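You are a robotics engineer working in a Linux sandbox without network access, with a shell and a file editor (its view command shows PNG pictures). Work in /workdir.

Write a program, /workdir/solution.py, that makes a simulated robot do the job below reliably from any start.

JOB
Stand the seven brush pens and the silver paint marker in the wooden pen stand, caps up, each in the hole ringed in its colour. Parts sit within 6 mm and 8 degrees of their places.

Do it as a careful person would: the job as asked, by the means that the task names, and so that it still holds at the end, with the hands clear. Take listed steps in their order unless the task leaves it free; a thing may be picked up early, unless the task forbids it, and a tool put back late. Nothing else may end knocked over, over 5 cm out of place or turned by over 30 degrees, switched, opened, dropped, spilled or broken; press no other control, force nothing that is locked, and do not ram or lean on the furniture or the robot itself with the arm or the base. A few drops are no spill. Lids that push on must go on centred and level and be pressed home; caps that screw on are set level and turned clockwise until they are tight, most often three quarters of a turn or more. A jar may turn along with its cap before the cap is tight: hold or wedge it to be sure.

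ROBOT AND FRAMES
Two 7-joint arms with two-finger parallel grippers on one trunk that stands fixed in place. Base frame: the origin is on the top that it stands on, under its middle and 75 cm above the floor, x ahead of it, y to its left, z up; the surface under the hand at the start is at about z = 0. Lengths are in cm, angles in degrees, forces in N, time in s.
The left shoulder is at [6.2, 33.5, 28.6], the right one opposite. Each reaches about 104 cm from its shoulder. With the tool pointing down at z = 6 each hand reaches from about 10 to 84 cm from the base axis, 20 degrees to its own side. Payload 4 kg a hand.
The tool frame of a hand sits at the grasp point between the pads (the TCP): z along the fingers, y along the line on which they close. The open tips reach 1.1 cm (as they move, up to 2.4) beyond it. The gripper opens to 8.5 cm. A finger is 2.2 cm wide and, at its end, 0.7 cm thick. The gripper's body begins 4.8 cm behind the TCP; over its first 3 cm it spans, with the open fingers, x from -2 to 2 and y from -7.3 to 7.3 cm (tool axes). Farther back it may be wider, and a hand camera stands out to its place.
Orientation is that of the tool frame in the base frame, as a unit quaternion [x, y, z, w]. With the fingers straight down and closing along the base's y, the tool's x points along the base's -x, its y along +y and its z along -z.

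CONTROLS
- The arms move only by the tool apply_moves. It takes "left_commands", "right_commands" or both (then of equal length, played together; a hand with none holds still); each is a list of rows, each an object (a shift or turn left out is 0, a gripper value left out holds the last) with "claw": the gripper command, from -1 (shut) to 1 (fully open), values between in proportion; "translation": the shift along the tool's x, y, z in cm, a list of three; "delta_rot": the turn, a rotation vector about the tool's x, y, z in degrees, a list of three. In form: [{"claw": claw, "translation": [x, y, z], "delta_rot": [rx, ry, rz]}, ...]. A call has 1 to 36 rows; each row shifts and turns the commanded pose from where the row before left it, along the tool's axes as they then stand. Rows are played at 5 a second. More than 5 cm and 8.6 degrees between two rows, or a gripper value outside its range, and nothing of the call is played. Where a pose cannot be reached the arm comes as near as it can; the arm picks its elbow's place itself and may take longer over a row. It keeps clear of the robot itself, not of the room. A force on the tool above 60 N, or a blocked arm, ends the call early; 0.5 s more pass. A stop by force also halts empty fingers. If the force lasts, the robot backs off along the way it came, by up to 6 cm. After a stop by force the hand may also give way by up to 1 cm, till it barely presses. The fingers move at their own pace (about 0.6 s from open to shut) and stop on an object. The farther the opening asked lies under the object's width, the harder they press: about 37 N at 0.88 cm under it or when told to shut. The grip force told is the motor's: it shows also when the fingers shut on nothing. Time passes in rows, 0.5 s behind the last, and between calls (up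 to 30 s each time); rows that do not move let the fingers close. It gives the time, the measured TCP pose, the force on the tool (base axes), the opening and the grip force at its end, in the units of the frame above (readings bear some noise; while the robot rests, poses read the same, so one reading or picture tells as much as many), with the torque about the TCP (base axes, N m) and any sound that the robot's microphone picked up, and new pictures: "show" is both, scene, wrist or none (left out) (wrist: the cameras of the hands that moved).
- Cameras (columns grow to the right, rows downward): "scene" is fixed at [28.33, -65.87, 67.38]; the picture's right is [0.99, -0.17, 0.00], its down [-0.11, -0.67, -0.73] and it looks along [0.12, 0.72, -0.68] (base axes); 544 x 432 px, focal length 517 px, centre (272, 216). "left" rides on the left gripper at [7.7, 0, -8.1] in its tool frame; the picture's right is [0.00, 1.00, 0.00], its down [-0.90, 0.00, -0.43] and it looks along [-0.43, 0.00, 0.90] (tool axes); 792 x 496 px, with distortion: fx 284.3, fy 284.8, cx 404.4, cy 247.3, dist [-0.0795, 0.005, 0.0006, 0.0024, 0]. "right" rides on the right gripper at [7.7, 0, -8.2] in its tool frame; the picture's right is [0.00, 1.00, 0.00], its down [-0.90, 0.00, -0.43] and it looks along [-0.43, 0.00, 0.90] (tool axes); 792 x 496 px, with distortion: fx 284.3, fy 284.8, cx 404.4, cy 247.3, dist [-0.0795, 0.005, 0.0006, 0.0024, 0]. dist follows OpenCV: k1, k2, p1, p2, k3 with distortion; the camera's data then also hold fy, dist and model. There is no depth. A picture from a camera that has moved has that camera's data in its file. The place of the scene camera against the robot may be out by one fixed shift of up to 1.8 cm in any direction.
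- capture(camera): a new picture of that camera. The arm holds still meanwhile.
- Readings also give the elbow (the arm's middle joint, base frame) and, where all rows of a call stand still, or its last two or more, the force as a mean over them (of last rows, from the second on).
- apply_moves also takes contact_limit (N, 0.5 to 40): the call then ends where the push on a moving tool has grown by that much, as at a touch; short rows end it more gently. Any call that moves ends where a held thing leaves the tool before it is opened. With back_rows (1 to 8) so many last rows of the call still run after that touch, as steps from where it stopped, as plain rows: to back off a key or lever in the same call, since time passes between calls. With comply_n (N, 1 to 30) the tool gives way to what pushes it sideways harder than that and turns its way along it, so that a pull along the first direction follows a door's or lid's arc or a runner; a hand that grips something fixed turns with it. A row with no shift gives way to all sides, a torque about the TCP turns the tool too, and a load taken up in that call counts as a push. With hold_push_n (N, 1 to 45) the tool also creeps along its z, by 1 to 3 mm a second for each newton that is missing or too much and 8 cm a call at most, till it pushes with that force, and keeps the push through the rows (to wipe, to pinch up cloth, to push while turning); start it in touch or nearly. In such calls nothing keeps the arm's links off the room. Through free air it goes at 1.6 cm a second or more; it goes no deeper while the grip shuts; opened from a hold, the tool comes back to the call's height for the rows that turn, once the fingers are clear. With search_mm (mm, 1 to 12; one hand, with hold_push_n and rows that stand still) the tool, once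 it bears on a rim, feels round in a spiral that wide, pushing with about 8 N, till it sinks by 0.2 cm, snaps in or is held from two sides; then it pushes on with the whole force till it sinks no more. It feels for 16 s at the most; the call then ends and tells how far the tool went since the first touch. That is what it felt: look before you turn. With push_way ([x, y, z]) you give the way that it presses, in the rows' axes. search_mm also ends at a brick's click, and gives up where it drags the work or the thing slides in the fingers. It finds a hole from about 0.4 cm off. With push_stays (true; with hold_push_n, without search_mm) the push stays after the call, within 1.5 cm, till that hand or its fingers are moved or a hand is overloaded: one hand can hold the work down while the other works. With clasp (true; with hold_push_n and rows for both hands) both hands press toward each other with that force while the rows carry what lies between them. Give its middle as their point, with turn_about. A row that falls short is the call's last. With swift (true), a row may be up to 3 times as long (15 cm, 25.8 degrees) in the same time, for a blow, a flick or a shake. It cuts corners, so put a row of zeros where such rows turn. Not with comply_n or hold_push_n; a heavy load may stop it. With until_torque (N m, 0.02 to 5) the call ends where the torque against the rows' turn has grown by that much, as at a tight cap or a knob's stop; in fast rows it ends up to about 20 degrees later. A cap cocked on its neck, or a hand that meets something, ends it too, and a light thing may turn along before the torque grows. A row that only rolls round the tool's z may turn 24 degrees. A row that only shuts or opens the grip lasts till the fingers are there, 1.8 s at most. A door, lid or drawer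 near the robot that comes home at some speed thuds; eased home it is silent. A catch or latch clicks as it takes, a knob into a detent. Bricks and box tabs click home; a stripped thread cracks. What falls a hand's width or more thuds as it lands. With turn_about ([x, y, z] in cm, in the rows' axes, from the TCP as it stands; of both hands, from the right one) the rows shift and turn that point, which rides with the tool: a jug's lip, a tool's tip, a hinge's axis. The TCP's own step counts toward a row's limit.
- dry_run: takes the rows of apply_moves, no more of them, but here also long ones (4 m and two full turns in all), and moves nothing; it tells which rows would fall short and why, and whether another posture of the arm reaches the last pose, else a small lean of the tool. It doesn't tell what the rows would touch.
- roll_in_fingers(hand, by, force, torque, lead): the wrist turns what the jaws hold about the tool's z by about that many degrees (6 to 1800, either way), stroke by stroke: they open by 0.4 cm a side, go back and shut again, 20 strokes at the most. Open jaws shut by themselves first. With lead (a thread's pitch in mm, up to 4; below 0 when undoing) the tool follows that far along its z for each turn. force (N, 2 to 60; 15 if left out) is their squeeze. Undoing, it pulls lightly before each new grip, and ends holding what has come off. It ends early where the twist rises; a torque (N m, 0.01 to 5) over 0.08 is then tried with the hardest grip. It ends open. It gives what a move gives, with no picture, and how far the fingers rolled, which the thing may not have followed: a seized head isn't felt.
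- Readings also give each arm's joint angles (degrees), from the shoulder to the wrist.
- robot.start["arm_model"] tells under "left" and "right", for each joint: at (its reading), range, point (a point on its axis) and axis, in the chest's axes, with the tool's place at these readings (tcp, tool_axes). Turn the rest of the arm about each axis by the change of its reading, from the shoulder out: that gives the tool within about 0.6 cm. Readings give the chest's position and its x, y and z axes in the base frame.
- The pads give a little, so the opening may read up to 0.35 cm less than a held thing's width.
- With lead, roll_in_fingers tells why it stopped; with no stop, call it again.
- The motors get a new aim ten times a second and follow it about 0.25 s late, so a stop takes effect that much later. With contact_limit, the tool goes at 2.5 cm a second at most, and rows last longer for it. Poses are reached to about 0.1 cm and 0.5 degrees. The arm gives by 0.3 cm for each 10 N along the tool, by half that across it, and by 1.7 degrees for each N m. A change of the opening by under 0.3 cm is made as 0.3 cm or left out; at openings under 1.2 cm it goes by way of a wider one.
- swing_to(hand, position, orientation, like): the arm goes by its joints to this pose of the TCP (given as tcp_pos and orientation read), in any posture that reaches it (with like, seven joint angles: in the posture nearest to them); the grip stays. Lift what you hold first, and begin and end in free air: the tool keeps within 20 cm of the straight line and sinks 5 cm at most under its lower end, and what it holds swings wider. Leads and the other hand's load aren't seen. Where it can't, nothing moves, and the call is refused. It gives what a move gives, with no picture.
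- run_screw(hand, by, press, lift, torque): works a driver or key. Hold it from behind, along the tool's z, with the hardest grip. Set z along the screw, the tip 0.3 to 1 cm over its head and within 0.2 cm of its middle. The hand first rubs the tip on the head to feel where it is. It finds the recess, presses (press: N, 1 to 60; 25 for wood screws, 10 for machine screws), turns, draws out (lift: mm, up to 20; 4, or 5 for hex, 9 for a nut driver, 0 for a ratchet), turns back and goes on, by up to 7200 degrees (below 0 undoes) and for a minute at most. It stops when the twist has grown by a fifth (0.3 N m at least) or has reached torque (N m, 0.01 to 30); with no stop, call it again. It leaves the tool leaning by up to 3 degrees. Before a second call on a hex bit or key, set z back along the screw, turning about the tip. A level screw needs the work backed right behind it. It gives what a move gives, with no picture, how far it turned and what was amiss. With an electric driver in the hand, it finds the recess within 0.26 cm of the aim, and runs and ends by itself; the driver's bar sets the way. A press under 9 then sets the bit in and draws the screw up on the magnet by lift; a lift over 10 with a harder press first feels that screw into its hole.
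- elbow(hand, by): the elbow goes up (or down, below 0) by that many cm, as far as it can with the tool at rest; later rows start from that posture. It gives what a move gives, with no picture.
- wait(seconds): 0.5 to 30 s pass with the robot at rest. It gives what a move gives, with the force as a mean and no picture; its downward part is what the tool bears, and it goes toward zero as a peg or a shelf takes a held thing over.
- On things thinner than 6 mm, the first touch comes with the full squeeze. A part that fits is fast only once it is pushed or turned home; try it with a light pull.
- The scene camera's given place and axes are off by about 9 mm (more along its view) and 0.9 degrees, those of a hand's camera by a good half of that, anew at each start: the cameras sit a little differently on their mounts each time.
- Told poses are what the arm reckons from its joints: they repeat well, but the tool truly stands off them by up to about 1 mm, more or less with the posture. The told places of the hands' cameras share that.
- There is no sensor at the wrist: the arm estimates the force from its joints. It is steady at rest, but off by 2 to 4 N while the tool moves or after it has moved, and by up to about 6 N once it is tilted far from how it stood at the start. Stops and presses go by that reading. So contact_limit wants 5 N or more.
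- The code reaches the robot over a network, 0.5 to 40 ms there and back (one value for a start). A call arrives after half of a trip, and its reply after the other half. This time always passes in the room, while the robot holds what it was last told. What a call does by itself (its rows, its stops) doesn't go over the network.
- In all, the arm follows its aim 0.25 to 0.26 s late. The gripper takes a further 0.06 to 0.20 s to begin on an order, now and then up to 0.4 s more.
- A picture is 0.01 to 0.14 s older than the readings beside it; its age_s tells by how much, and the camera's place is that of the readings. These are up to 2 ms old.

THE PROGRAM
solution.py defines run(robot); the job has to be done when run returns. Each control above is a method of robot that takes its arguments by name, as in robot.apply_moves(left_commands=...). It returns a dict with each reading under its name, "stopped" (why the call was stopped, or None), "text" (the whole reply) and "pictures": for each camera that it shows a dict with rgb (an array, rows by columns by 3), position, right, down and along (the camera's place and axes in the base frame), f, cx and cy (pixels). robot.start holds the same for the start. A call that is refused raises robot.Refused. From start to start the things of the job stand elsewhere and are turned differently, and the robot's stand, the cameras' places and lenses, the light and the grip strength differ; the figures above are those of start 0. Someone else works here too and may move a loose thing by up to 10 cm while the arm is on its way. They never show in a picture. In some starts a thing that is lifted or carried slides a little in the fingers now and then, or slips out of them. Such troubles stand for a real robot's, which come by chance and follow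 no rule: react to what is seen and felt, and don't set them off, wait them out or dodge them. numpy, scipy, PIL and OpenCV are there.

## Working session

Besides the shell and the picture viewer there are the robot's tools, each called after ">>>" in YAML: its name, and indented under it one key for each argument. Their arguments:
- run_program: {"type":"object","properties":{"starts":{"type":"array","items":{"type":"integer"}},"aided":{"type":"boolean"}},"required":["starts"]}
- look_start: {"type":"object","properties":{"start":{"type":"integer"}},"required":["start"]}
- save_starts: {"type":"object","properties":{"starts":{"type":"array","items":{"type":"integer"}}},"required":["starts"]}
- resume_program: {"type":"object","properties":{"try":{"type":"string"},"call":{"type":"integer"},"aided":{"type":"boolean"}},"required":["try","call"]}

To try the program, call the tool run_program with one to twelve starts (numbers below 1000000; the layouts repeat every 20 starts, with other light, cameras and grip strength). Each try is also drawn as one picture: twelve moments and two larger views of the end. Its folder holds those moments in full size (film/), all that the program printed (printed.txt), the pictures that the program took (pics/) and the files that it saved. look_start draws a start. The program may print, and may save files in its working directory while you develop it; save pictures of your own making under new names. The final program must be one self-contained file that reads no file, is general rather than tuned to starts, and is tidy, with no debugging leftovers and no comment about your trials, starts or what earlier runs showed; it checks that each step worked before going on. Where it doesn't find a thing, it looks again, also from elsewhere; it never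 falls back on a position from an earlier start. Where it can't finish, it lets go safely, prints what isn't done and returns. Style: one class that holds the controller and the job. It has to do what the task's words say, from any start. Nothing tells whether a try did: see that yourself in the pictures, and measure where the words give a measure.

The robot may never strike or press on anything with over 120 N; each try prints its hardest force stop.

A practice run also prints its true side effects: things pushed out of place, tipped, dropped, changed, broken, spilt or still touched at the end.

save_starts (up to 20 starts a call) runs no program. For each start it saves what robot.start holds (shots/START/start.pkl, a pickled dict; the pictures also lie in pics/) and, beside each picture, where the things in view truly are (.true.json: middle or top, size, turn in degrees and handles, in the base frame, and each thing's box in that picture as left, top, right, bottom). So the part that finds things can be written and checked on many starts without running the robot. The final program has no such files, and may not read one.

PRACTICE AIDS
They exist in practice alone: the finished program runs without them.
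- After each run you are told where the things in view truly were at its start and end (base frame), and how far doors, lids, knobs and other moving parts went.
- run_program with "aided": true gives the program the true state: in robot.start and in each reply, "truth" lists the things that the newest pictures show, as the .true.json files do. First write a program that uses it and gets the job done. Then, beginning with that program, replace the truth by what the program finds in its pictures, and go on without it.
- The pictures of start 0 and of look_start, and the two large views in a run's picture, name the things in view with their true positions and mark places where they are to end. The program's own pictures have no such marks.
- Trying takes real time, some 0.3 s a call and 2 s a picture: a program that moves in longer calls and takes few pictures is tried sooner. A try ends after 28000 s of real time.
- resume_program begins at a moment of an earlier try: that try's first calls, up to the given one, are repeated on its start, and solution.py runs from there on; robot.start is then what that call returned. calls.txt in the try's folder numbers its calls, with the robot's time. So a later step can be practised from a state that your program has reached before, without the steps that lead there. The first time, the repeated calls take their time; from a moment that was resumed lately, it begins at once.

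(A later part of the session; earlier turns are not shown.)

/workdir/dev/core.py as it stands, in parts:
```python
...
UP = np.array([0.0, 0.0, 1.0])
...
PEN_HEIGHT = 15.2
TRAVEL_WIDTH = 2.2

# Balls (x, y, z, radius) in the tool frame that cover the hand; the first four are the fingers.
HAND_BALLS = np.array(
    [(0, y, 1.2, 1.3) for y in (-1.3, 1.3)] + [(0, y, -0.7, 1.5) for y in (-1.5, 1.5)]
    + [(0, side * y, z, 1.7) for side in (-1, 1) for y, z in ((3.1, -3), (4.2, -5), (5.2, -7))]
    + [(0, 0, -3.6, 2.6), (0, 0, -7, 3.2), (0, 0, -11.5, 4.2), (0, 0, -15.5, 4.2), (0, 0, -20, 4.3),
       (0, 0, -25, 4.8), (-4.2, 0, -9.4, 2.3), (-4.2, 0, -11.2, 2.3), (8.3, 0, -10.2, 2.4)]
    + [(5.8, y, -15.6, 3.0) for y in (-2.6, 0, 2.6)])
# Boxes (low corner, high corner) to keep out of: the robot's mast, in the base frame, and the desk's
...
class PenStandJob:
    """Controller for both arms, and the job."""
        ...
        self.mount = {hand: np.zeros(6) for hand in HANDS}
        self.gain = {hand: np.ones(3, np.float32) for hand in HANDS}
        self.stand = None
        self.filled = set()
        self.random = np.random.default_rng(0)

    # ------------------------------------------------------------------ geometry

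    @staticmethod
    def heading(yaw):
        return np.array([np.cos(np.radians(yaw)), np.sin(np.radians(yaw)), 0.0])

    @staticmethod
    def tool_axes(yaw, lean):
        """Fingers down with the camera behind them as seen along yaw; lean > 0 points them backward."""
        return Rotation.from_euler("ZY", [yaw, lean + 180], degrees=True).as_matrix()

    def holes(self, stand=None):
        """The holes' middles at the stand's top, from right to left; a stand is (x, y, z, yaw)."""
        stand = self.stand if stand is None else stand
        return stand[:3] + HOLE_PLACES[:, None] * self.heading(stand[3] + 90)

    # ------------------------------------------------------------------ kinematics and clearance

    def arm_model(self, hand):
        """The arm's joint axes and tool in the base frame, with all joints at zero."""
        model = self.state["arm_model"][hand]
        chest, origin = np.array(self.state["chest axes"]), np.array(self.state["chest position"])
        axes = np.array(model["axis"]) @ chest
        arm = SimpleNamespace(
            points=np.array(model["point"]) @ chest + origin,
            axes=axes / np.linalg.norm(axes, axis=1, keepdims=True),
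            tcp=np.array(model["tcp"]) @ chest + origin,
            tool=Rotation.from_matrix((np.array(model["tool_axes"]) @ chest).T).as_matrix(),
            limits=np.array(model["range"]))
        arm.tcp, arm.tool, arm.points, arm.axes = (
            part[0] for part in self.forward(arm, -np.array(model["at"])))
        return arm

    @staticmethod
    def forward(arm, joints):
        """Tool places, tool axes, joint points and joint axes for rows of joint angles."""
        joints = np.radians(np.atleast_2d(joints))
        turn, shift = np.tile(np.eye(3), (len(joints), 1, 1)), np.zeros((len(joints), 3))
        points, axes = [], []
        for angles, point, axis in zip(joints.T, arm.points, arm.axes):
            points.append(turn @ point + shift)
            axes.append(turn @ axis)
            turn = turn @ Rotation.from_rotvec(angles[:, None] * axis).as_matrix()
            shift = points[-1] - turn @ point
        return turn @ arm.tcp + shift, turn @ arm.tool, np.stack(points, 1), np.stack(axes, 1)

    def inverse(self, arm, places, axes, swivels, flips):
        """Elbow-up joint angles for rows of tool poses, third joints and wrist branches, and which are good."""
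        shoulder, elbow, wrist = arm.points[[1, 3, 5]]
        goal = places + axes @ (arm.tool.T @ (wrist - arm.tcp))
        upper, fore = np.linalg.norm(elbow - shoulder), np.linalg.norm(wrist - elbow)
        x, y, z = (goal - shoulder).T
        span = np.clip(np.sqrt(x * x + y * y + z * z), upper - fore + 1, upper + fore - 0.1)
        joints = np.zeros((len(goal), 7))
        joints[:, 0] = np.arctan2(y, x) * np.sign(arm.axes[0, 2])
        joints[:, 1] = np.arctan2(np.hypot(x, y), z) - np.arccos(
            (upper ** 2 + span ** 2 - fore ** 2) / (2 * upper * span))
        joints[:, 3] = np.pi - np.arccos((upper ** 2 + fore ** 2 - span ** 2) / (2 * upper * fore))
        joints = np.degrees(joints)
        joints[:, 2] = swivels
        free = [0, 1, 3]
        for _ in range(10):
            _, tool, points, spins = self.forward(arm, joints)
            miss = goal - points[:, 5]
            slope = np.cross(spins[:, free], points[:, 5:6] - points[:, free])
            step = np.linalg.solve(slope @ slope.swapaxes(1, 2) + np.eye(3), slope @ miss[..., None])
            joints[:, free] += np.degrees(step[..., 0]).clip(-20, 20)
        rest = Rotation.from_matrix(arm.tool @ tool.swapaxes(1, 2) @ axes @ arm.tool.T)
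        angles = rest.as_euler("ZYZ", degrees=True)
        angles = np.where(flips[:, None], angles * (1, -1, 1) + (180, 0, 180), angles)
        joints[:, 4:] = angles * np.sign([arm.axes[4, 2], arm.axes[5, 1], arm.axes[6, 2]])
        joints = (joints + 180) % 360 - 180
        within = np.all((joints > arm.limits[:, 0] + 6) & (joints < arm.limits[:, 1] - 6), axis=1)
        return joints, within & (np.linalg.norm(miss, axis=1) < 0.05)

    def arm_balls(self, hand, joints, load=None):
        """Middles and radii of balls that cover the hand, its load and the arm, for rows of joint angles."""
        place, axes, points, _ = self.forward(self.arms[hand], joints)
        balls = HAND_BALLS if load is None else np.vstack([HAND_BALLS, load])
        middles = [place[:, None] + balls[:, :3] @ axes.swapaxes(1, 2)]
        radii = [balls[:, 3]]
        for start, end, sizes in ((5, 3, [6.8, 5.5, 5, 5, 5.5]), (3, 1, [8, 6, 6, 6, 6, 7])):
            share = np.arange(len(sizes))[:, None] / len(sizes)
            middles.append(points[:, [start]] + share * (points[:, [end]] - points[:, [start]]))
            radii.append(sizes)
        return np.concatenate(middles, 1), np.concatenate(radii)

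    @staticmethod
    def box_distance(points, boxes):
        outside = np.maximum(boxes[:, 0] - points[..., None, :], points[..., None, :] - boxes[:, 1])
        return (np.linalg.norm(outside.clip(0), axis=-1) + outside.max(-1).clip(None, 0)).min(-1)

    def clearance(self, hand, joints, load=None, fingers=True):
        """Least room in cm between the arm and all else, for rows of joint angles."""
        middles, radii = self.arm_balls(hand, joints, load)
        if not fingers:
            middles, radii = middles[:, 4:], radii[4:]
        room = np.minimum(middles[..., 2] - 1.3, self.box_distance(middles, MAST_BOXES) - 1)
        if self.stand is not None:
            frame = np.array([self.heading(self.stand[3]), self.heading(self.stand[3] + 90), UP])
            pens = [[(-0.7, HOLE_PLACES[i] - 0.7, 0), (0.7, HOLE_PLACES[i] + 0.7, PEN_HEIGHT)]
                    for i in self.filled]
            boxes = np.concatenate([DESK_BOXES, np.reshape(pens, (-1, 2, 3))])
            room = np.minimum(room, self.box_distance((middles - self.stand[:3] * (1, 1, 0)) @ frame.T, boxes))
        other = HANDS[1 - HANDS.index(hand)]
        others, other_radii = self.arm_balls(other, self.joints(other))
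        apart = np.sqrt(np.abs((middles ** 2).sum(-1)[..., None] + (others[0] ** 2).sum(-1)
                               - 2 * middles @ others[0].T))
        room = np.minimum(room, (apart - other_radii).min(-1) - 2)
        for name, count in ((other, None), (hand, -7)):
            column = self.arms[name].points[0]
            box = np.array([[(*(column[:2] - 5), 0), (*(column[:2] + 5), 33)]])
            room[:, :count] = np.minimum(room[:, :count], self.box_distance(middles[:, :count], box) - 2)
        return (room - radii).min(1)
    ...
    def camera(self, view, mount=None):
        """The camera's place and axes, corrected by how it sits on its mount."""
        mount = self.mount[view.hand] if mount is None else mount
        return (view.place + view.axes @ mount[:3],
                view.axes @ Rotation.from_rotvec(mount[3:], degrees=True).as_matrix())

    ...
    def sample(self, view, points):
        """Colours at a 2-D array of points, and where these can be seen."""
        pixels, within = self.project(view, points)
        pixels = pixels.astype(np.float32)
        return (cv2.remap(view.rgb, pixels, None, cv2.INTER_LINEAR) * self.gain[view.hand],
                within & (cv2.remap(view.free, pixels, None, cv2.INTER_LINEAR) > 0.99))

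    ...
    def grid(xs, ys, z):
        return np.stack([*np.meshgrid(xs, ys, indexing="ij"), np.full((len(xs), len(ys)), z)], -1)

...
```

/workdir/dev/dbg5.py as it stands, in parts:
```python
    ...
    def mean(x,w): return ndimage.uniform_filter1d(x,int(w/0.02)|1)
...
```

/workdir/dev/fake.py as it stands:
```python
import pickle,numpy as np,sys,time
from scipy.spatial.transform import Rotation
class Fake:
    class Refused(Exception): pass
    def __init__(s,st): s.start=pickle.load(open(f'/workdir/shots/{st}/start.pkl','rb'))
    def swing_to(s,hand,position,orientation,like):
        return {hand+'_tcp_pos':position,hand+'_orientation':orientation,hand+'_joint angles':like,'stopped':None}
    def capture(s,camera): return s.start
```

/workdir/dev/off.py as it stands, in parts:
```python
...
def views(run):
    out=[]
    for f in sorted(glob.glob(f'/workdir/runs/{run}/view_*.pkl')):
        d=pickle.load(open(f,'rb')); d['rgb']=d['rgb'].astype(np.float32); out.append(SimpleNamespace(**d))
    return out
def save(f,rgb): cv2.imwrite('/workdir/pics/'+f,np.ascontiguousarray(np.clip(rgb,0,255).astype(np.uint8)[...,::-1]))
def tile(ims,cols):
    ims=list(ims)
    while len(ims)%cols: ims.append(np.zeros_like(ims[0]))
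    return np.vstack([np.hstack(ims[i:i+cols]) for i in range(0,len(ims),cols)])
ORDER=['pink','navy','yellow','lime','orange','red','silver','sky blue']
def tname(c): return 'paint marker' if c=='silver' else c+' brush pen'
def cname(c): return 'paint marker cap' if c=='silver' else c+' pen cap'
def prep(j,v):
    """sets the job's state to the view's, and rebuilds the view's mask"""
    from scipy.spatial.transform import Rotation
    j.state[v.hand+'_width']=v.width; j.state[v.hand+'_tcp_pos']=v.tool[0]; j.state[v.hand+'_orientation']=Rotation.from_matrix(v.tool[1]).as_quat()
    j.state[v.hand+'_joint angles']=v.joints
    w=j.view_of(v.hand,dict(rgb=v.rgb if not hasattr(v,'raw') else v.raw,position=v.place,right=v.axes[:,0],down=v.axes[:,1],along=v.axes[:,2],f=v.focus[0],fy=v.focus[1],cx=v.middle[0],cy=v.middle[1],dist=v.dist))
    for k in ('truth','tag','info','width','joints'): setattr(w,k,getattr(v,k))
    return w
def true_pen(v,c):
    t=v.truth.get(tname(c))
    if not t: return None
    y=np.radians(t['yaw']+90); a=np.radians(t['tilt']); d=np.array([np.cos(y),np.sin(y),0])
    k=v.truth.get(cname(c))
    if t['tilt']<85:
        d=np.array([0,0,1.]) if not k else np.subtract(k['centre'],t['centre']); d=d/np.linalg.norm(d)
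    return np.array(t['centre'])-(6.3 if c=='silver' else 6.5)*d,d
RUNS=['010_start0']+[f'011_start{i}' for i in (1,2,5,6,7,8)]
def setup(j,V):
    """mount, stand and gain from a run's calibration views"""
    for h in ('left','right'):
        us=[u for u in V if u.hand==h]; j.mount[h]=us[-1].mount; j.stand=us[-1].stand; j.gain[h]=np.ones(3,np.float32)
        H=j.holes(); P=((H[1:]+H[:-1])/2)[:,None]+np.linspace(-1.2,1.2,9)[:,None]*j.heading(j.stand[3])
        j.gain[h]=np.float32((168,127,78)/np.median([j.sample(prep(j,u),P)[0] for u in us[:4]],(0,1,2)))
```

View /workdir/pics/a1.png

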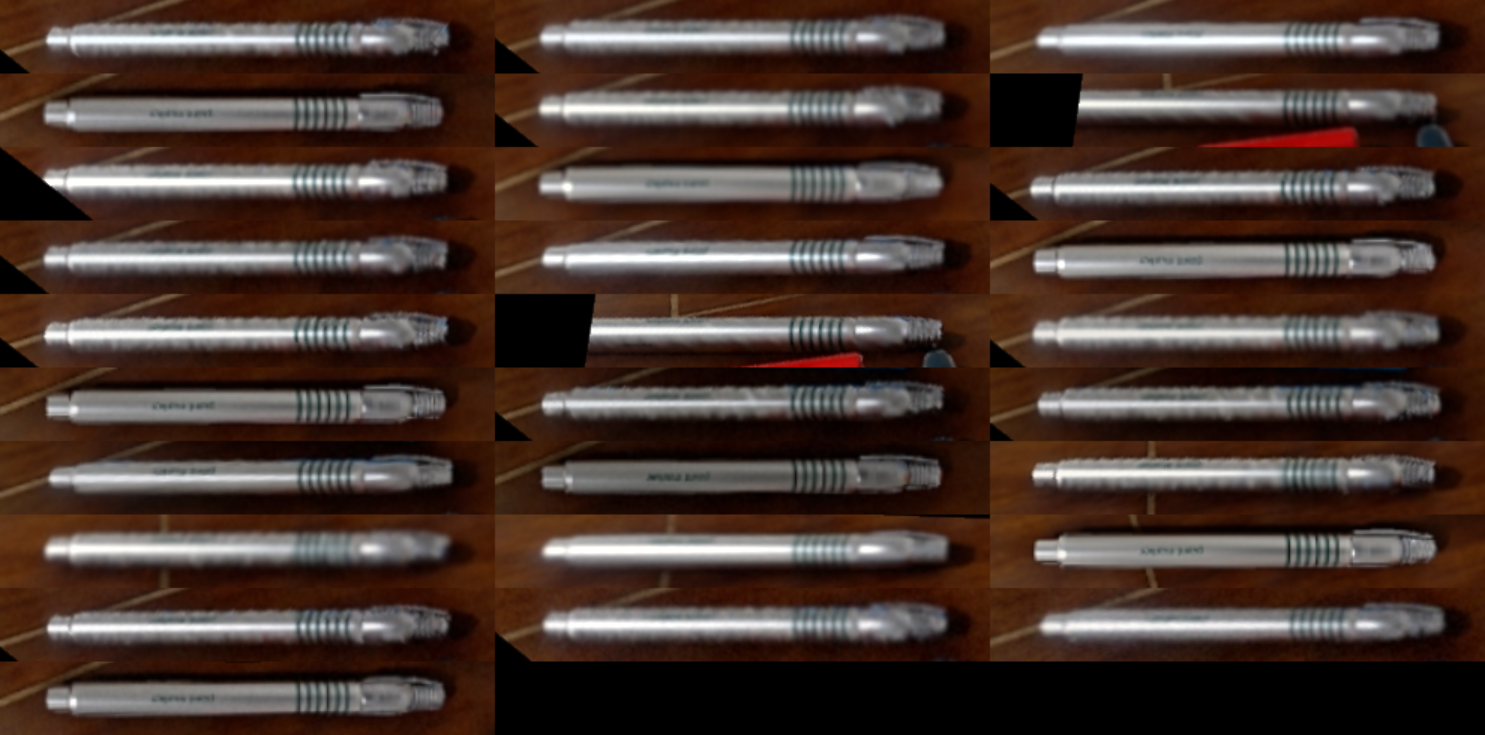

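```bash
cd /workdir/dev; python - <<'E'
s=open('core.py').read()
s=s.replace('''TRAVEL_WIDTH = 2.2
''','''TRAVEL_WIDTH = 2.2
PEN_RADIUS = 0.58

# Colours as they look once the camera is balanced on the stand's wood.
WOOD = (168, 127, 78)
BARREL = (28, 38, 46)
CAPS = {"pink": (230, 58, 102), "navy": (14, 22, 85), "yellow": (175, 145, 7), "lime": (95, 168, 6),
        "orange": (215, 62, 17), "red": (160, 10, 9), "silver": (135, 137, 138), "sky blue": (28, 145, 210)}
''')
s+='''
    @staticmethod
    def shade(colours):
        """Splits colours into their hue (the channels' shares) and the logarithm of their brightness."""
        colours = np.asarray(colours, np.float32) + 6
        total = colours.sum(-1, keepdims=True)
        return colours / total, np.log(total[..., 0])

    def likeness(self, colours, model, hue_spread=0.09):
        (hue, light), (model_hue, model_light) = self.shade(colours), self.shade(model)
        return np.exp(-0.5 * ((hue - model_hue) ** 2).sum(-1) / hue_spread ** 2 - (light - model_light) ** 2)

    def balance(self, hand, views):
        """Sets a camera's colour gains by the wood between the holes."""
        holes = self.holes()
        wood = (holes[1:, None] + holes[:-1, None]) / 2 + np.outer(np.linspace(-1, 1, 9), self.heading(self.stand[3]))
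        seen = np.concatenate([colours[seen] for colours, seen in (self.sample(view, wood) for view in views)])
        self.gain[hand] *= WOOD / np.median(seen, 0)

    def read_rings(self, views):
        """Which hole is ringed in which colour."""
        circle = 1.05 * np.array([self.heading(yaw) for yaw in range(0, 360, 15)])
        colours, seen = (np.concatenate(part, 1) for part in
                         zip(*(self.sample(view, self.holes()[:, None] + circle) for view in views)))
        rings = np.array([np.median(ring[visible], 0) for ring, visible in zip(colours, seen)])
        fit = np.array([self.likeness(rings, cap, 0.2) for cap in CAPS.values()])
        return dict(zip(CAPS, linear_sum_assignment(-fit)[1]))

    # ------------------------------------------------------------------ the pens

    @staticmethod
    def pen_length(colour):
        return 13.4 if colour == "silver" else 14.0

    @staticmethod
    def pen_ways(pens):
        """Directions from tail to cap; a pen is (x, y, z of its middle, yaw, pitch)."""
        yaw, pitch = np.radians(pens[..., 3]), np.radians(pens[..., 4])
        return np.stack([np.cos(yaw) * np.cos(pitch), np.sin(yaw) * np.cos(pitch), np.sin(pitch)], -1)

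    def pen_points(self, colour, pens, stations):
        """Points on the axes of pens, at distances from their tails."""
        along = np.asarray(stations)[:, None] - self.pen_length(colour) / 2
        return pens[..., None, :3] + along * self.pen_ways(pens)[..., None, :]

    def pen_scores(self, view, colour, pens):
        """How well, from 0 to 1, each of some poses of a pen fits a picture."""
        silver, length = colour == "silver", self.pen_length(colour)
        stations = np.arange(-0.875, length + 1, 0.25)
        cap_from = 8.2 if silver else 9.3
        cap = (stations > cap_from) & (stations < length)
        barrel = (stations > 0) & (stations < cap_from) & (silver | (np.abs(stations - 2.4) > 0.7))
        beyond = (stations < 0) | (stations > length)
        ways = self.pen_ways(pens)
        across = np.cross(ways, self.camera(view)[0] - pens[:, :3])
        across /= np.linalg.norm(across, axis=1, keepdims=True)
        widths = np.where(stations > cap_from, 0.64, 0.56)[:, None] * (-1.35, -0.7, 0, 0.7, 1.35)
        points = (self.pen_points(colour, pens, stations)[:, :, None] + widths[..., None] * across[:, None, None]
                  + 0.35 * np.cross(across, ways)[:, None, None])
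        colours, seen = self.sample(view, points.reshape(len(pens), -1, 3))
        colours, seen = colours.reshape(points.shape), seen.reshape(points.shape[:3])[..., 1:4].all(-1)
        models = np.where((silver | (stations > cap_from))[:, None], CAPS[colour], BARREL)
        match = self.likeness(colours[:, :, 1:4], models[:, None], 0.05 if silver else 0.09).mean(-1)
        inside = np.log(colours[:, :, 1:4].mean(2) + 10)
        edges = 1.05 - np.exp(-6 * ((np.log(colours[:, :, ::4] + 10) - inside[:, :, None]) ** 2).sum(-1))
        merit = np.where(seen, match * np.sqrt(edges.prod(-1)), 0.25)
        score = np.sqrt(merit[:, cap].mean(1) * merit[:, barrel].mean(1)) * (1 - 0.25 * merit[:, beyond].mean(1))
        if silver:
            light = inside.mean(-1)
            dimming = light[:, np.abs(stations - 7.2) < 0.8].mean(1) - light[:, np.abs(stations - 9.1) < 0.8].mean(1)
            score *= np.interp(dimming, (0.05, 0.25), (0.6, 1))
        return score

    def fit_pen(self, views, colour, pen, spread):
        """Refines a pen's pose within about spread; the pose and its score."""
        spread = np.array(spread, float)
        for _ in range(9):
            pens = pen + spread * self.random.normal(size=(110, 5))
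            pens[0] = pen
            scores = np.mean([self.pen_scores(view, colour, pens) for view in views], 0)
            best = pens[np.argsort(-scores)[:12]]
            pen, spread = best.mean(0), 0.35 * spread + 0.65 * best.std(0)
        return pen, np.mean([self.pen_scores(view, colour, pen[None]) for view in views])

    def spot_pen(self, view, colour, middle, reach):
        """Searches the desk, as far as reach (x, y) from middle, for a lying pen; its pose and score."""
        xs, ys = (np.arange(at - span, at + span, 0.2) for at, span in zip(middle, reach))
        points = self.grid(xs, ys, 2 * PEN_RADIUS - 0.3)
        colours, seen = self.sample(view, points)
        match = (self.likeness(colours, CAPS[colour]) * seen).astype(np.float32)
        blobs = cv2.GaussianBlur(match, (0, 0), 2.5) - cv2.GaussianBlur(match, (0, 0), 7)
        peaks = np.argwhere((blobs == ndimage.maximum_filter(blobs, 9)) & (blobs > 0.04))
        peaks = peaks[np.argsort(-blobs[tuple(peaks.T)])[:40 if colour == "silver" else 12]]
        found = []
        for peak in peaks:
            pens = np.array([(*(points[tuple(peak)] - back * self.heading(yaw))[:2], PEN_RADIUS, yaw, 0)
                             for yaw in range(0, 360, 5)
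                             for back in ((-4, 0, 4) if colour == "silver" else (3.5, 5.5))])
            scores = self.pen_scores(view, colour, pens)
            found.append((pens[scores.argmax()], scores.max()))
        found.sort(key=lambda item: -item[1])
        return max((self.fit_pen([view], colour, pen, (0.7, 0.7, 0, 2.5, 0))
                    for pen, score in found[:3] if score > 0.08), key=lambda item: item[1], default=(None, 0))
'''
open('core.py','w').write(s)
E
cat > dbg6.py <<'E'
from off import *
from core import *
import time
for run in sys.argv[1:]:
    V=views(run); j=PenStandJob(fake.Fake(0)); setup(j,V)
    print(j.read_rings([prep(j,u) for u in V[:4]]))
    for i,u in enumerate(V):
        if u.tag!='pre' and i not in (0,6): continue
        v=prep(j,u); out=[]; t0=time.time()
        for c in ORDER:
            if u.tag=='pre' and c!=u.info['c'] and i>10: continue
            pen,sc=j.spot_pen(v,c,j.stand[:2]-(14,0),(22,45))
            tp=true_pen(u,c)
            if pen is None: out.append(f'{c}: none ({tp is not None})'); continue
            if tp is None: out.append(f'{c}: {sc:.2f} no truth {pen}'); continue
            P=j.pen_points(c,pen,[0,8.3]); T=tp[0]+np.array([[0],[8.3]])*tp[1]; side=np.cross(UP,tp[1])
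            out.append(f'{c}: {sc:.2f} al {(P-T)[1]@tp[1]:.2f} lat {(P-T)@side}')
        print(run,i,u.tag,u.info.get('c'),round(time.time()-t0,1),' | '.join(out))
E
python dbg6.py 011_start8 011_start1
```

```text
{'pink': np.int64(0), 'navy': np.int64(1), 'yellow': np.int64(2), 'lime': np.int64(3), 'orange': np.int64(4), 'red': np.int64(5), 'silver': np.int64(6), 'sky blue': np.int64(7)}
011_start8 0  None 2.6 pink: 0.71 al 0.13 lat [ 0.17 -0.11] | navy: 0.65 al 0.10 lat [-0.08 -0.04] | yellow: 0.58 al 0.23 lat [-0.01 -0.07] | lime: 0.71 al 0.17 lat [0.12 0.16] | orange: 0.76 al 0.08 lat [-0.03  0.09] | red: 0.41 al 10.72 lat [ -3.41 -11.62] | silver: 0.45 al 8.11 lat [23.91 32.2 ] | sky blue: 0.43 al 0.36 lat [0.57 0.19]
011_start8 6  None 2.7 pink: 0.66 al 0.19 lat [ 0.24 -0.13] | navy: 0.68 al -0.00 lat [0.14 0.07] | yellow: 0.74 al 0.16 lat [ 0.   -0.02] | lime: 0.72 al 0.10 lat [0.11 0.12] | orange: 0.76 al 0.20 lat [0.01 0.09] | red: 0.40 al 10.78 lat [ -3.2  -11.41] | silver: 0.39 al 10.98 lat [11.81  3.99] | sky blue: 0.14 al 10.57 lat [0.97 4.43]
011_start8 10 pre orange 2.4 pink: 0.31 al -1.12 lat [36.37 34.32] | navy: none (True) | yellow: 0.25 al 15.85 lat [7.81 1.93] | lime: 0.37 al 0.02 lat [-0.03  0.38] | orange: 0.70 al 0.07 lat [0.03 0.15] | red: 0.75 al 0.33 lat [-0.14 -0.06] | silver: 0.80 al 0.04 lat [0.08 0.09] | sky blue: 0.53 al 0.02 lat [-1.14 -0.17]
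011_start8 14 pre lime 0.3 lime: 0.64 al -0.05 lat [-0.11  0.06]
011_start8 18 pre pink 0.3 pink: 0.80 al 0.16 lat [-0.02 -0.06]
011_start8 24 pre navy 0.2 navy: 0.73 al 0.08 lat [-0.06  0.04]
011_start8 30 pre yellow 0.3 yellow: 0.81 al 0.12 lat [-0.02 -0.01]
011_start8 36 pre sky blue 0.2 sky blue: 0.79 al 0.15 lat [-0.07 -0.04]
011_start8 42 pre silver 0.7 silver: 0.84 al -0.11 lat [-0.09  0.03]
011_start8 48 pre red 0.2 red: 0.75 al 0.21 lat [0.01 0.02]
{'pink': np.int64(0), 'navy': np.int64(1), 'yellow': np.int64(2), 'lime': np.int64(3), 'orange': np.int64(4), 'red': np.int64(5), 'silver': np.int64(6), 'sky blue': np.int64(7)}
011_start1 0  None 2.5 pink: 0.51 al -0.14 lat [0.21 0.05] | navy: 0.67 al 0.01 lat [0.13 0.11] | yellow: 0.45 al -0.05 lat [-0.1  -0.02] | lime: 0.73 al 0.00 lat [-0.    0.01] | orange: 0.74 al 0.01 lat [-0.16 -0.09] | red: 0.39 al 0.02 lat [-0.38 -0.13] | silver: 0.46 al 7.81 lat [24.16 32.44] | sky blue: 0.63 al -0.06 lat [0.07 0.2 ]
011_start1 6  None 2.5 pink: 0.74 al -0.02 lat [0.25 0.09] | navy: 0.57 al -0.02 lat [0.1  0.06] | yellow: 0.75 al 0.01 lat [0.03 0.  ] | lime: 0.69 al 0.02 lat [0.1  0.04] | orange: 0.76 al 0.10 lat [-0.2  -0.11] | red: 0.40 al 10.83 lat [ -2.66 -10.92] | silver: 0.41 al 5.56 lat [-1.48 -8.91] | sky blue: 0.33 al 1.79 lat [-9.72 -3.36]
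011_start1 10 pre orange 2.2 pink: 0.35 no truth [ 31.09  10.53   0.58 352.18   0.  ] | navy: none (True) | yellow: 0.32 al 0.41 lat [5.48 2.02] | lime: 0.37 al 0.11 lat [0.05 0.29] | orange: 0.66 al 0.17 lat [-0.06 -0.05] | red: 0.71 al 0.06 lat [-0.13 -0.1 ] | silver: 0.78 al -0.15 lat [0.04 0.12] | sky blue: 0.25 al 7.61 lat [ 7.07 -1.15]
011_start1 16 pre lime 0.3 lime: 0.71 al 0.13 lat [-0.09  0.01]
011_start1 22 pre pink 0.2 pink: 0.78 al 0.17 lat [0.16 0.17]
011_start1 28 pre navy 0.2 navy: 0.65 al 0.08 lat [0.11 0.26]
011_start1 34 pre yellow 0.3 yellow: 0.78 al 0.12 lat [0.04 0.1 ]
011_start1 40 pre silver 0.7 silver: 0.88 al -0.16 lat [0.02 0.04]
011_start1 46 pre red 0.2 red: 0.72 al 0.10 lat [ 0.09 -0.01]
```

```bash
cd /workdir/dev; python - <<'E'
s=open('core.py').read()
s=s.replace("np.sqrt(edges.prod(-1)), 0.25)","np.sqrt(edges.prod(-1)), 0.12)")
s+='''
    def landmarks(self, colour, strip):
        """A held pen's landmarks: (distance from the tail, weight, response along a strip of its picture)."""
        def rise(values, order=1):
            return ndimage.gaussian_filter1d(values, 3.5, order=order)

        def mean(values, length):
            return ndimage.uniform_filter1d(values, int(length / STRIP_STEP) | 1)

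        core = strip[:, 3:-3]
        pale = np.percentile(strip.min(-1), 25, axis=1)
        if colour == "silver":
            lines = rise(np.log(core.mean((1, 2)) + 20), 2)
            grey = mean(self.likeness(core, CAPS[colour]).mean(1), 0.1)
            return ([(-0.1, 0.6, rise(grey)), (13.63, 0.8, rise(mean(pale, 0.2)))]
                    + [(8.57 + 0.342 * ring, 0.4, lines) for ring in range(6)])
        vivid = np.ptp(strip, axis=-1).mean(1)
        red = np.sqrt(np.median(core[..., 0], 1) + 10)
        dark = np.exp(-np.roll(mean(red ** 2, 0.8), -30) / 30)
        return [(-0.02, 1, -rise(red) * dark), (2.5, 1, mean(vivid, 1.2) - mean(vivid, 2.0)),
                (9.54, 1, rise(np.sqrt(vivid + 10))), (14.44, 1, rise(pale))]

    def gauge(self, view, colour, hold):
        """How a pen sits in the fingers: its tail and direction in the tool frame, and how sure that is."""
        place, axes = view.tool
        tail, way = hold
        eye = axes.T @ (self.camera(view)[0] - place) - tail
        normal = np.cross(way, (0, 1, 0))
        normal *= np.sign(normal @ eye)
        along = np.arange(-4, 19, STRIP_STEP)
        points = tail + along[:, None, None] * way + np.outer(np.linspace(-0.33, 0.33, 13), (0, 1, 0))
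        strip = self.sample(view, place + points @ axes.T)[0]
        grasp = -tail @ way
        best, spread = np.zeros(3), np.array([2.0, 0.8, 14.0])
        for count in (61, 21):
            steps = np.linspace(-1, 1, count)
            slide, depth, tilt = (part.ravel() for part in np.meshgrid(*(best + np.outer(steps, spread)).T))
            evidence, weights = 0, 0
            for station, weight, response in self.landmarks(colour, strip):
                lever = station + slide - grasp
                forward = grasp + lever * np.cos(np.radians(tilt)) - eye @ way
                nearer = depth + lever * np.sin(np.radians(tilt))
                apparent = eye @ way + forward / (1 - nearer / (eye @ normal))
                top = response[np.abs(along - station) < 2].max()
                evidence = evidence + weight * np.interp(apparent, along, response.clip(0) / max(top, 1e-9))
                weights += weight
            doubt = np.log1p(np.stack([slide / 0.3, depth / 0.12, tilt / 2]) ** 2).sum(0)
            index = np.argmax(7 * evidence - 0.8 * doubt)
            best, spread = np.array([slide[index], depth[index], tilt[index]]), spread / 12
        slide, depth, tilt = best
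        turned = way * np.cos(np.radians(tilt)) + normal * np.sin(np.radians(tilt))
        return (tail + grasp * way + depth * normal + (slide - grasp) * turned, turned), evidence[index] / weights
'''
s=s.replace("PEN_RADIUS = 0.58\n","PEN_RADIUS = 0.58\nSTRIP_STEP = 0.02\n")
open('core.py','w').write(s)
E
cat > dbg7.py <<'E'
from off import *
from core import *
import time
E={}
for run in RUNS:
    V=views(run); j=PenStandJob(fake.Fake(0)); setup(j,V)
    for i,u in enumerate(V):
        if u.tag not in ('near','hover') or u.width<0.5: continue
        v=prep(j,u); c=u.info['c']; a=np.radians(25)
        way=np.array([-np.cos(a),0,-np.sin(a)]); tail=-8.3*way+u.info['h']*np.array([-np.sin(a),0,np.cos(a)])
        (t2,w2),q=j.gauge(v,c,(tail,way))
        R=v.tool[1]; P=v.tool[0]; half=6.3 if c=='silver' else 6.5
        T=v.truth[tname(c)]; ctr=np.array(T['centre']); k=v.truth.get(cname(c))
        est=P+R@(t2+half*w2); nom=P+R@(tail+half*way); tilt=np.degrees(np.arcsin(np.cross(way,w2)[1]))
        E.setdefault((c=='silver',u.tag),[]).append([*(est-ctr),*(nom-ctr),*(R@(t2-tail)),tilt,q])
        if np.abs(nom-ctr).max()>0.22 or np.abs(R@(t2-tail)).max()>0.15 or q<0.8: print(run,u.hand,c,u.tag,'q %.2f'%q,'tail shift',R@(t2-tail),'tilt %.1f'%tilt,'true tilt',T['tilt'],'err',est-ctr,'nom err',nom-ctr)
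for k,e in E.items(): print(k,len(e),np.mean(e,0),np.std(e,0))
E
time python dbg7.py
```

```text
010_start0 right navy hover q 0.97 tail shift [-0.16  0.09  0.1 ] tilt 0.9 true tilt 0 err [-0.16  0.07  0.18] nom err [-0.09  0.03  0.08]
010_start0 left silver near q 0.93 tail shift [-0.25 -0.15 -0.08] tilt 1.6 true tilt 1 err [-0.16 -0.16 -0.12] nom err [-0.07 -0.1  -0.04]
010_start0 left red near q 1.00 tail shift [ 0.07  0.02 -0.15] tilt -0.2 true tilt 0 err [ 0.06  0.01 -0.14] nom err [ 0.01 -0.01  0.01]
011_start1 right yellow hover q 1.00 tail shift [ 0.11 -0.06  0.27] tilt 0.0 true tilt 0 err [-0.1   0.07  0.03] nom err [-0.2   0.13 -0.24]
011_start1 right yellow near q 1.00 tail shift [ 0.07 -0.04  0.27] tilt 0.1 true tilt 1 err [-0.06  0.03  0.1 ] nom err [-0.14  0.07 -0.17]
011_start1 left silver hover q 0.93 tail shift [-0.2  -0.12  0.04] tilt 1.5 true tilt 0 err [-0.15 -0.07  0.09] nom err [-0.09 -0.04  0.06]
011_start1 left silver near q 0.91 tail shift [-0.31 -0.18  0.05] tilt 1.9 true tilt 1 err [-0.14 -0.08  0.05] nom err [-0.01 -0.01 -0.  ]
011_start1 left red hover q 0.76 tail shift [-0.01 -0.   -0.02] tilt 0.2 true tilt 0 err [-0.05 -0.03  0.04] nom err [-0.07 -0.03  0.05]
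011_start1 left red near q 0.76 tail shift [-0.02 -0.   -0.02] tilt 0.6 true tilt 0 err [ 0.01 -0.04  0.02] nom err [-0.04 -0.06  0.04]
011_start2 right orange near q 1.00 tail shift [ 0.22  0.   -0.08] tilt -0.4 true tilt 0 err [ 0.04  0.03 -0.04] nom err [-0.14  0.03  0.04]
011_start2 right pink near q 0.99 tail shift [ 0.13 -0.07  0.15] tilt -0.2 true tilt 1 err [-0.01  0.03 -0.07] nom err [-0.12  0.09 -0.22]
011_start2 right navy hover q 1.00 tail shift [ 0.12 -0.07  0.35] tilt 0.1 true tilt 1 err [-0.05 -0.02  0.02] nom err [-0.19  0.06 -0.33]
011_start2 right navy near q 0.99 tail shift [ 0.08 -0.04  0.33] tilt 0.1 true tilt 1 err [-0.05  0.06 -0.03] nom err [-0.14  0.11 -0.36]
011_start2 left silver near q 0.90 tail shift [-0.16 -0.09 -0.08] tilt 1.3 true tilt 1 err [-0.23 -0.04 -0.02] nom err [-0.19 -0.02  0.07]
011_start5 right orange near q 1.00 tail shift [0.17 0.   0.03] tilt 0.0 true tilt 1 err [0.06 0.03 0.01] nom err [-0.11  0.03 -0.02]
011_start5 right lime hover q 0.99 tail shift [0.13 0.   0.18] tilt 0.9 true tilt 1 err [0.08 0.06 0.09] nom err [-0.16  0.06 -0.1 ]
011_start5 right lime near q 1.00 tail shift [0.1  0.   0.17] tilt 1.1 true tilt 1 err [0.07 0.02 0.06] nom err [-0.16  0.02 -0.11]
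011_start5 left sky blue hover q 0.99 tail shift [0.15 0.09 0.12] tilt -0.6 true tilt 1 err [-0.03 -0.04 -0.12] nom err [-0.12 -0.09 -0.23]
011_start5 left sky blue near q 0.99 tail shift [0.13 0.07 0.17] tilt -0.6 true tilt 1 err [-0.02  0.01 -0.04] nom err [-0.09 -0.03 -0.2 ]
011_start5 left silver near q 0.93 tail shift [-0.25 -0.15 -0.03] tilt 2.1 true tilt 0 err [-0.22 -0.13 -0.03] nom err [-0.16 -0.1  -0.  ]
011_start6 right lime hover q 1.00 tail shift [ 0.2  -0.05  0.05] tilt 0.1 true tilt 0 err [ 0.11 -0.03  0.04] nom err [-0.1   0.03 -0.01]
011_start6 right pink hover q 1.00 tail shift [ 0.18 -0.1  -0.05] tilt -0.1 true tilt 0 err [0.02 0.01 0.01] nom err [-0.15  0.11  0.06]
011_start6 right pink near q 1.00 tail shift [ 0.19 -0.11 -0.03] tilt -0.2 true tilt 1 err [ 0.04 -0.05  0.05] nom err [-0.13  0.05  0.08]
011_start6 right yellow near q 1.00 tail shift [ 0.18 -0.05 -0.08] tilt 0.1 true tilt 1 err [ 0.06 -0.03 -0.03] nom err [-0.13  0.02  0.05]
011_start6 left sky blue hover q 1.00 tail shift [ 0.16  0.09 -0.07] tilt -0.1 true tilt 1 err [ 0.04 -0.02 -0.05] nom err [-0.1  -0.11  0.01]
011_start6 left sky blue near q 1.00 tail shift [ 0.17  0.1  -0.03] tilt 0.0 true tilt 0 err [ 0.01  0.02 -0.01] nom err [-0.16 -0.08  0.02]
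011_start6 left silver hover q 0.92 tail shift [-0.17 -0.1  -0.05] tilt 1.6 true tilt 1 err [-0.05 -0.01 -0.  ] nom err [-0.04 -0.    0.05]
011_start6 left silver near q 0.95 tail shift [-0.24 -0.14 -0.03] tilt 2.1 true tilt 0 err [-0.11 -0.08  0.04] nom err [-0.07 -0.06  0.08]
011_start6 left red near q 1.00 tail shift [ 0.17  0.1  -0.03] tilt 0.2 true tilt 0 err [-0.   -0.02  0.01] nom err [-0.19 -0.13  0.04]
011_start7 right lime near q 1.00 tail shift [ 0.15 -0.04 -0.13] tilt 0.1 true tilt 1 err [0.01 0.02 0.03] nom err [-0.15  0.06  0.16]
011_start7 left silver hover q 0.91 tail shift [-0.23 -0.13  0.07] tilt 1.3 true tilt 0 err [-0.19 -0.03  0.05] nom err [-0.08  0.03 -0.01]
011_start7 left silver near q 0.89 tail shift [-0.21 -0.12  0.1 ] tilt 1.4 true tilt 0 err [-0.13 -0.04  0.12] nom err [-0.05  0.    0.02]
011_start7 left red near q 0.84 tail shift [-0.25 -0.07 -0.23] tilt 1.1 true tilt 0 err [-0.26 -0.04 -0.02] nom err [-0.13 -0.    0.21]
011_start8 right pink hover q 0.77 tail shift [ 0.24 -0.14  0.31] tilt -2.1 true tilt 1 err [ 0.01 -0.02 -0.15] nom err [-0.03 -0.   -0.45]
011_start8 right pink near q 0.75 tail shift [ 0.27 -0.16  0.27] tilt -2.2 true tilt 0 err [ 0.08 -0.08 -0.14] nom err [ 0.03 -0.05 -0.41]
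011_start8 right navy hover q 0.99 tail shift [ 0.16 -0.09 -0.07] tilt 0.6 true tilt 0 err [ 0.14 -0.07 -0.11] nom err [-0.08  0.05 -0.04]
011_start8 right navy near q 0.99 tail shift [ 0.16 -0.09 -0.05] tilt 0.6 true tilt 0 err [ 0.14 -0.05 -0.05] nom err [-0.09  0.08 -0.  ]
011_start8 right yellow hover q 1.00 tail shift [ 0.19 -0.11 -0.1 ] tilt 0.1 true tilt 1 err [ 0.15 -0.05 -0.11] nom err [-0.05  0.07 -0.01]
011_start8 right yellow near q 1.00 tail shift [ 0.2  -0.11 -0.08] tilt 0.1 true tilt 1 err [ 0.09 -0.11 -0.02] nom err [-0.12  0.01  0.06]
011_start8 left sky blue near q 1.00 tail shift [ 0.18  0.11 -0.05] tilt -0.4 true tilt 1 err [ 0.1  -0.05 -0.1 ] nom err [-0.05 -0.14 -0.05]
011_start8 left silver hover q 0.88 tail shift [ 0.51  0.3  -0.28] tilt -1.9 true tilt 3 err [-0.02  0.02 -0.04] nom err [-0.35 -0.18  0.25]
011_start8 left silver near q 0.89 tail shift [ 0.05  0.03 -0.35] tilt -0.2 true tilt 4 err [-0.25 -0.23 -0.13] nom err [-0.28 -0.25  0.22]
(False, 'hover') 45 [-0.03 -0.   -0.01 -0.1   0.01 -0.01  0.07 -0.01  0.    0.08  0.99] [0.08 0.04 0.07 0.06 0.06 0.12 0.08 0.05 0.11 0.49 0.05]
(False, 'near') 45 [-0.01 -0.   -0.   -0.09  0.01 -0.    0.07 -0.01  0.    0.07  0.97] [0.07 0.05 0.06 0.05 0.06 0.12 0.1  0.05 0.11 0.53 0.06]
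(True, 'hover') 7 [-0.1  -0.03 -0.01 -0.13 -0.05  0.04 -0.04 -0.02 -0.05  0.8   0.91] [0.07 0.03 0.06 0.1  0.06 0.09 0.23 0.14 0.1  1.13 0.02]
(True, 'near') 7 [-0.18 -0.11 -0.01 -0.12 -0.08  0.05 -0.2  -0.11 -0.06  1.45  0.91] [0.05 0.06 0.08 0.09 0.08 0.08 0.11 0.06 0.13 0.75 0.02]
real	0m7.645s
user	0m6.361s
sys	0m1.026s
```

```bash
cd /workdir/dev; cat > dbg8.py <<'E'
from off import *
from core import *
ims=[];full=[]
for run in RUNS:
    V=views(run); j=PenStandJob(fake.Fake(0)); setup(j,V)
    for i,u in enumerate(V):
        if u.tag not in ('near','hover') or u.width<0.5 or u.info['c']!='silver': continue
        v=prep(j,u); c='silver'; a=np.radians(25)
        d=v.tool[1]@np.array([-np.cos(a),0,-np.sin(a)]); tail=np.array(v.truth[tname(c)]['centre'])-6.3*d
        along=np.arange(-1.5,15,0.02)
        strip=j.sample(v,tail+along[:,None,None]*d+np.linspace(-.8,.8,81)[:,None]*v.tool[1][:,1])[0]
        im=strip.transpose(1,0,2).copy()
        for s in (0,0.8,8.57,13.6): im[:10,int((s+1.5)/.02)]=(255,0,0)
        ims.append(im)
        if u.tag=='near': full.append(u.rgb[:,250:550])
save('a1.png',cv2.resize(tile(ims,2),None,fx=1.1,fy=1.1)); save('a2.png',tile(full[:6],6))
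E
python dbg8.py
```

```text
(no output)
```

View /workdir/pics/a1.png

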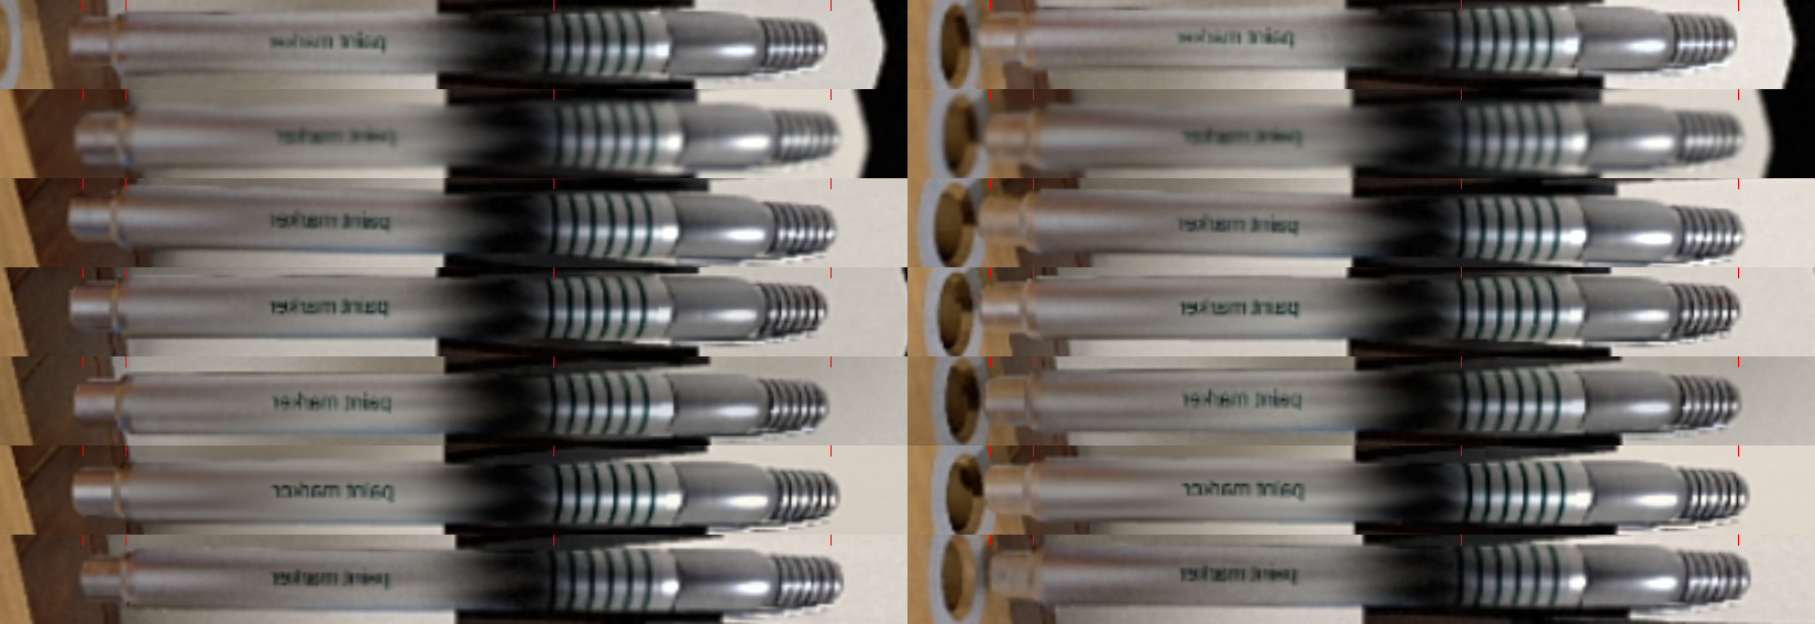

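View /workdir/pics/a2.png

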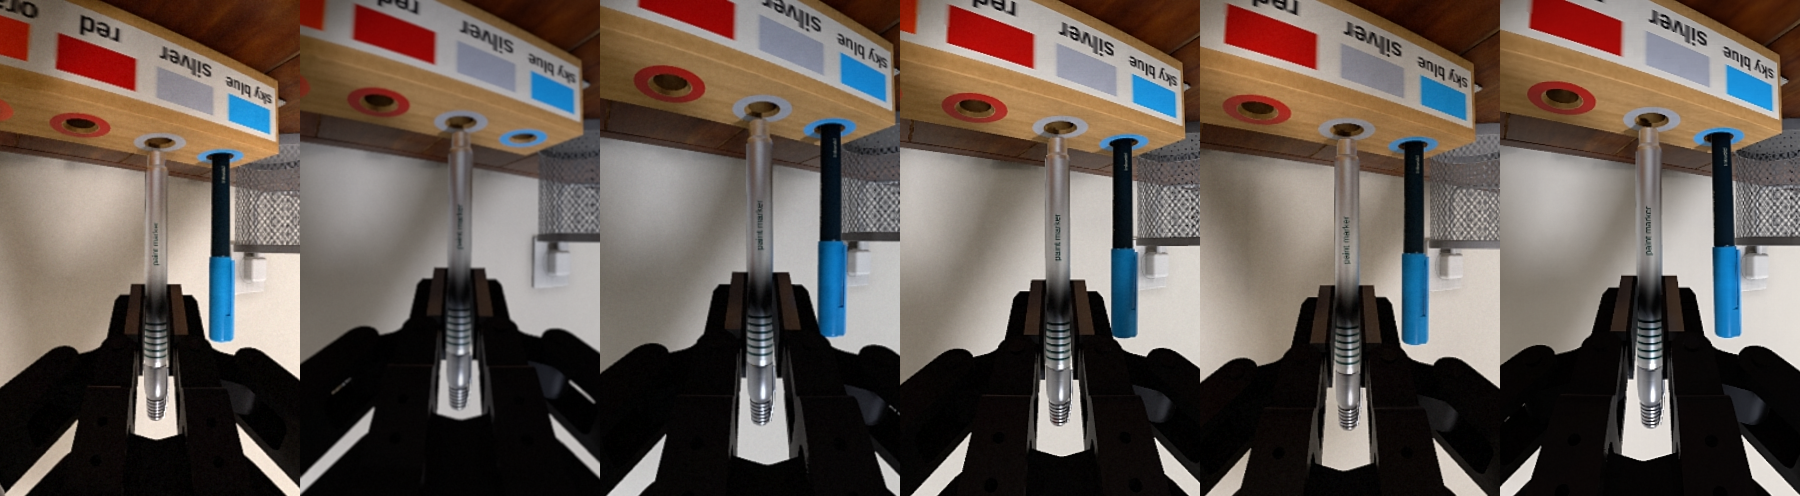

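```bash
cd /workdir/dev; python - <<'E'
s=open('core.py').read()
s=s.replace('''            grey = mean(self.likeness(core, CAPS[colour]).mean(1), 0.1)
            return ([(-0.1, 0.6, rise(grey)), (13.63, 0.8, rise(mean(pale, 0.2)))]
''','''            return ([(-0.22, 1, rise(np.sqrt(core[..., 2].mean(1) + 10))), (13.63, 1, rise(mean(pale, 0.2)))]
''')
open('core.py','w').write(s)
E
cat > dbg9.py <<'E'
from off import *
from core import *
for run in RUNS:
    V=views(run); j=PenStandJob(fake.Fake(0)); setup(j,V)
    for i,u in enumerate(V):
        if u.tag not in ('hover',) or u.width<0.5 or u.info['c']!='silver': continue
        v=prep(j,u); c='silver'; a=np.radians(25)
        d=v.tool[1]@np.array([-np.cos(a),0,-np.sin(a)]); tail=np.array(v.truth[tname(c)]['centre'])-6.3*d
        along=np.arange(-4,19,0.02)
        strip=j.sample(v,tail+along[:,None,None]*d+np.linspace(-.33,.33,13)[:,None]*v.tool[1][:,1])[0]
        m=np.array([along[np.argmax(x*(np.abs(along-s)<(.17 if 8<s<11 else .4)))]-s for s,w,x in j.landmarks(c,strip)])
        print(run,m)
E
python dbg9.py; python dbg7.py | grep -E "silver|True"
```

```text
010_start0 [-0.02 -0.15 -0.11 -0.09 -0.09 -0.12 -0.12 -0.12]
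011_start1 [0.06 0.07 0.11 0.11 0.11 0.1  0.1  0.1 ]
011_start2 [-0.04  0.01  0.01  0.03  0.03  0.02  0.02  0.02]
011_start5 [-0.02 -0.17 -0.05 -0.05 -0.05 -0.08 -0.08 -0.08]
011_start6 [ 0.06 -0.13 -0.01  0.01 -0.01 -0.02 -0.04 -0.04]
011_start7 [0.04 0.07 0.11 0.09 0.09 0.08 0.08 0.08]
011_start8 [ 0.18  0.13 -0.01 -0.01  0.01  0.    0.    0.  ]
011_start8 left silver hover q 0.90 tail shift [ 0.73  0.43 -0.24] tilt -2.8 true tilt 3 err [ 0.12  0.09 -0.  ] nom err [-0.35 -0.18  0.25]
011_start8 left silver near q 0.94 tail shift [-0.02 -0.01 -0.35] tilt 0.2 true tilt 4 err [-0.28 -0.25 -0.13] nom err [-0.28 -0.25  0.22]
(True, 'hover') 7 [ 0.02  0.04  0.02 -0.13 -0.05  0.04  0.14  0.08 -0.01  0.1   0.93] [0.08 0.04 0.06 0.1  0.06 0.09 0.25 0.15 0.1  1.21 0.02]
(True, 'near') 7 [-0.09 -0.06  0.01 -0.12 -0.08  0.05 -0.06 -0.03 -0.04  0.87  0.94] [0.09 0.08 0.09 0.09 0.08 0.08 0.04 0.02 0.14 0.39 0.01]
```

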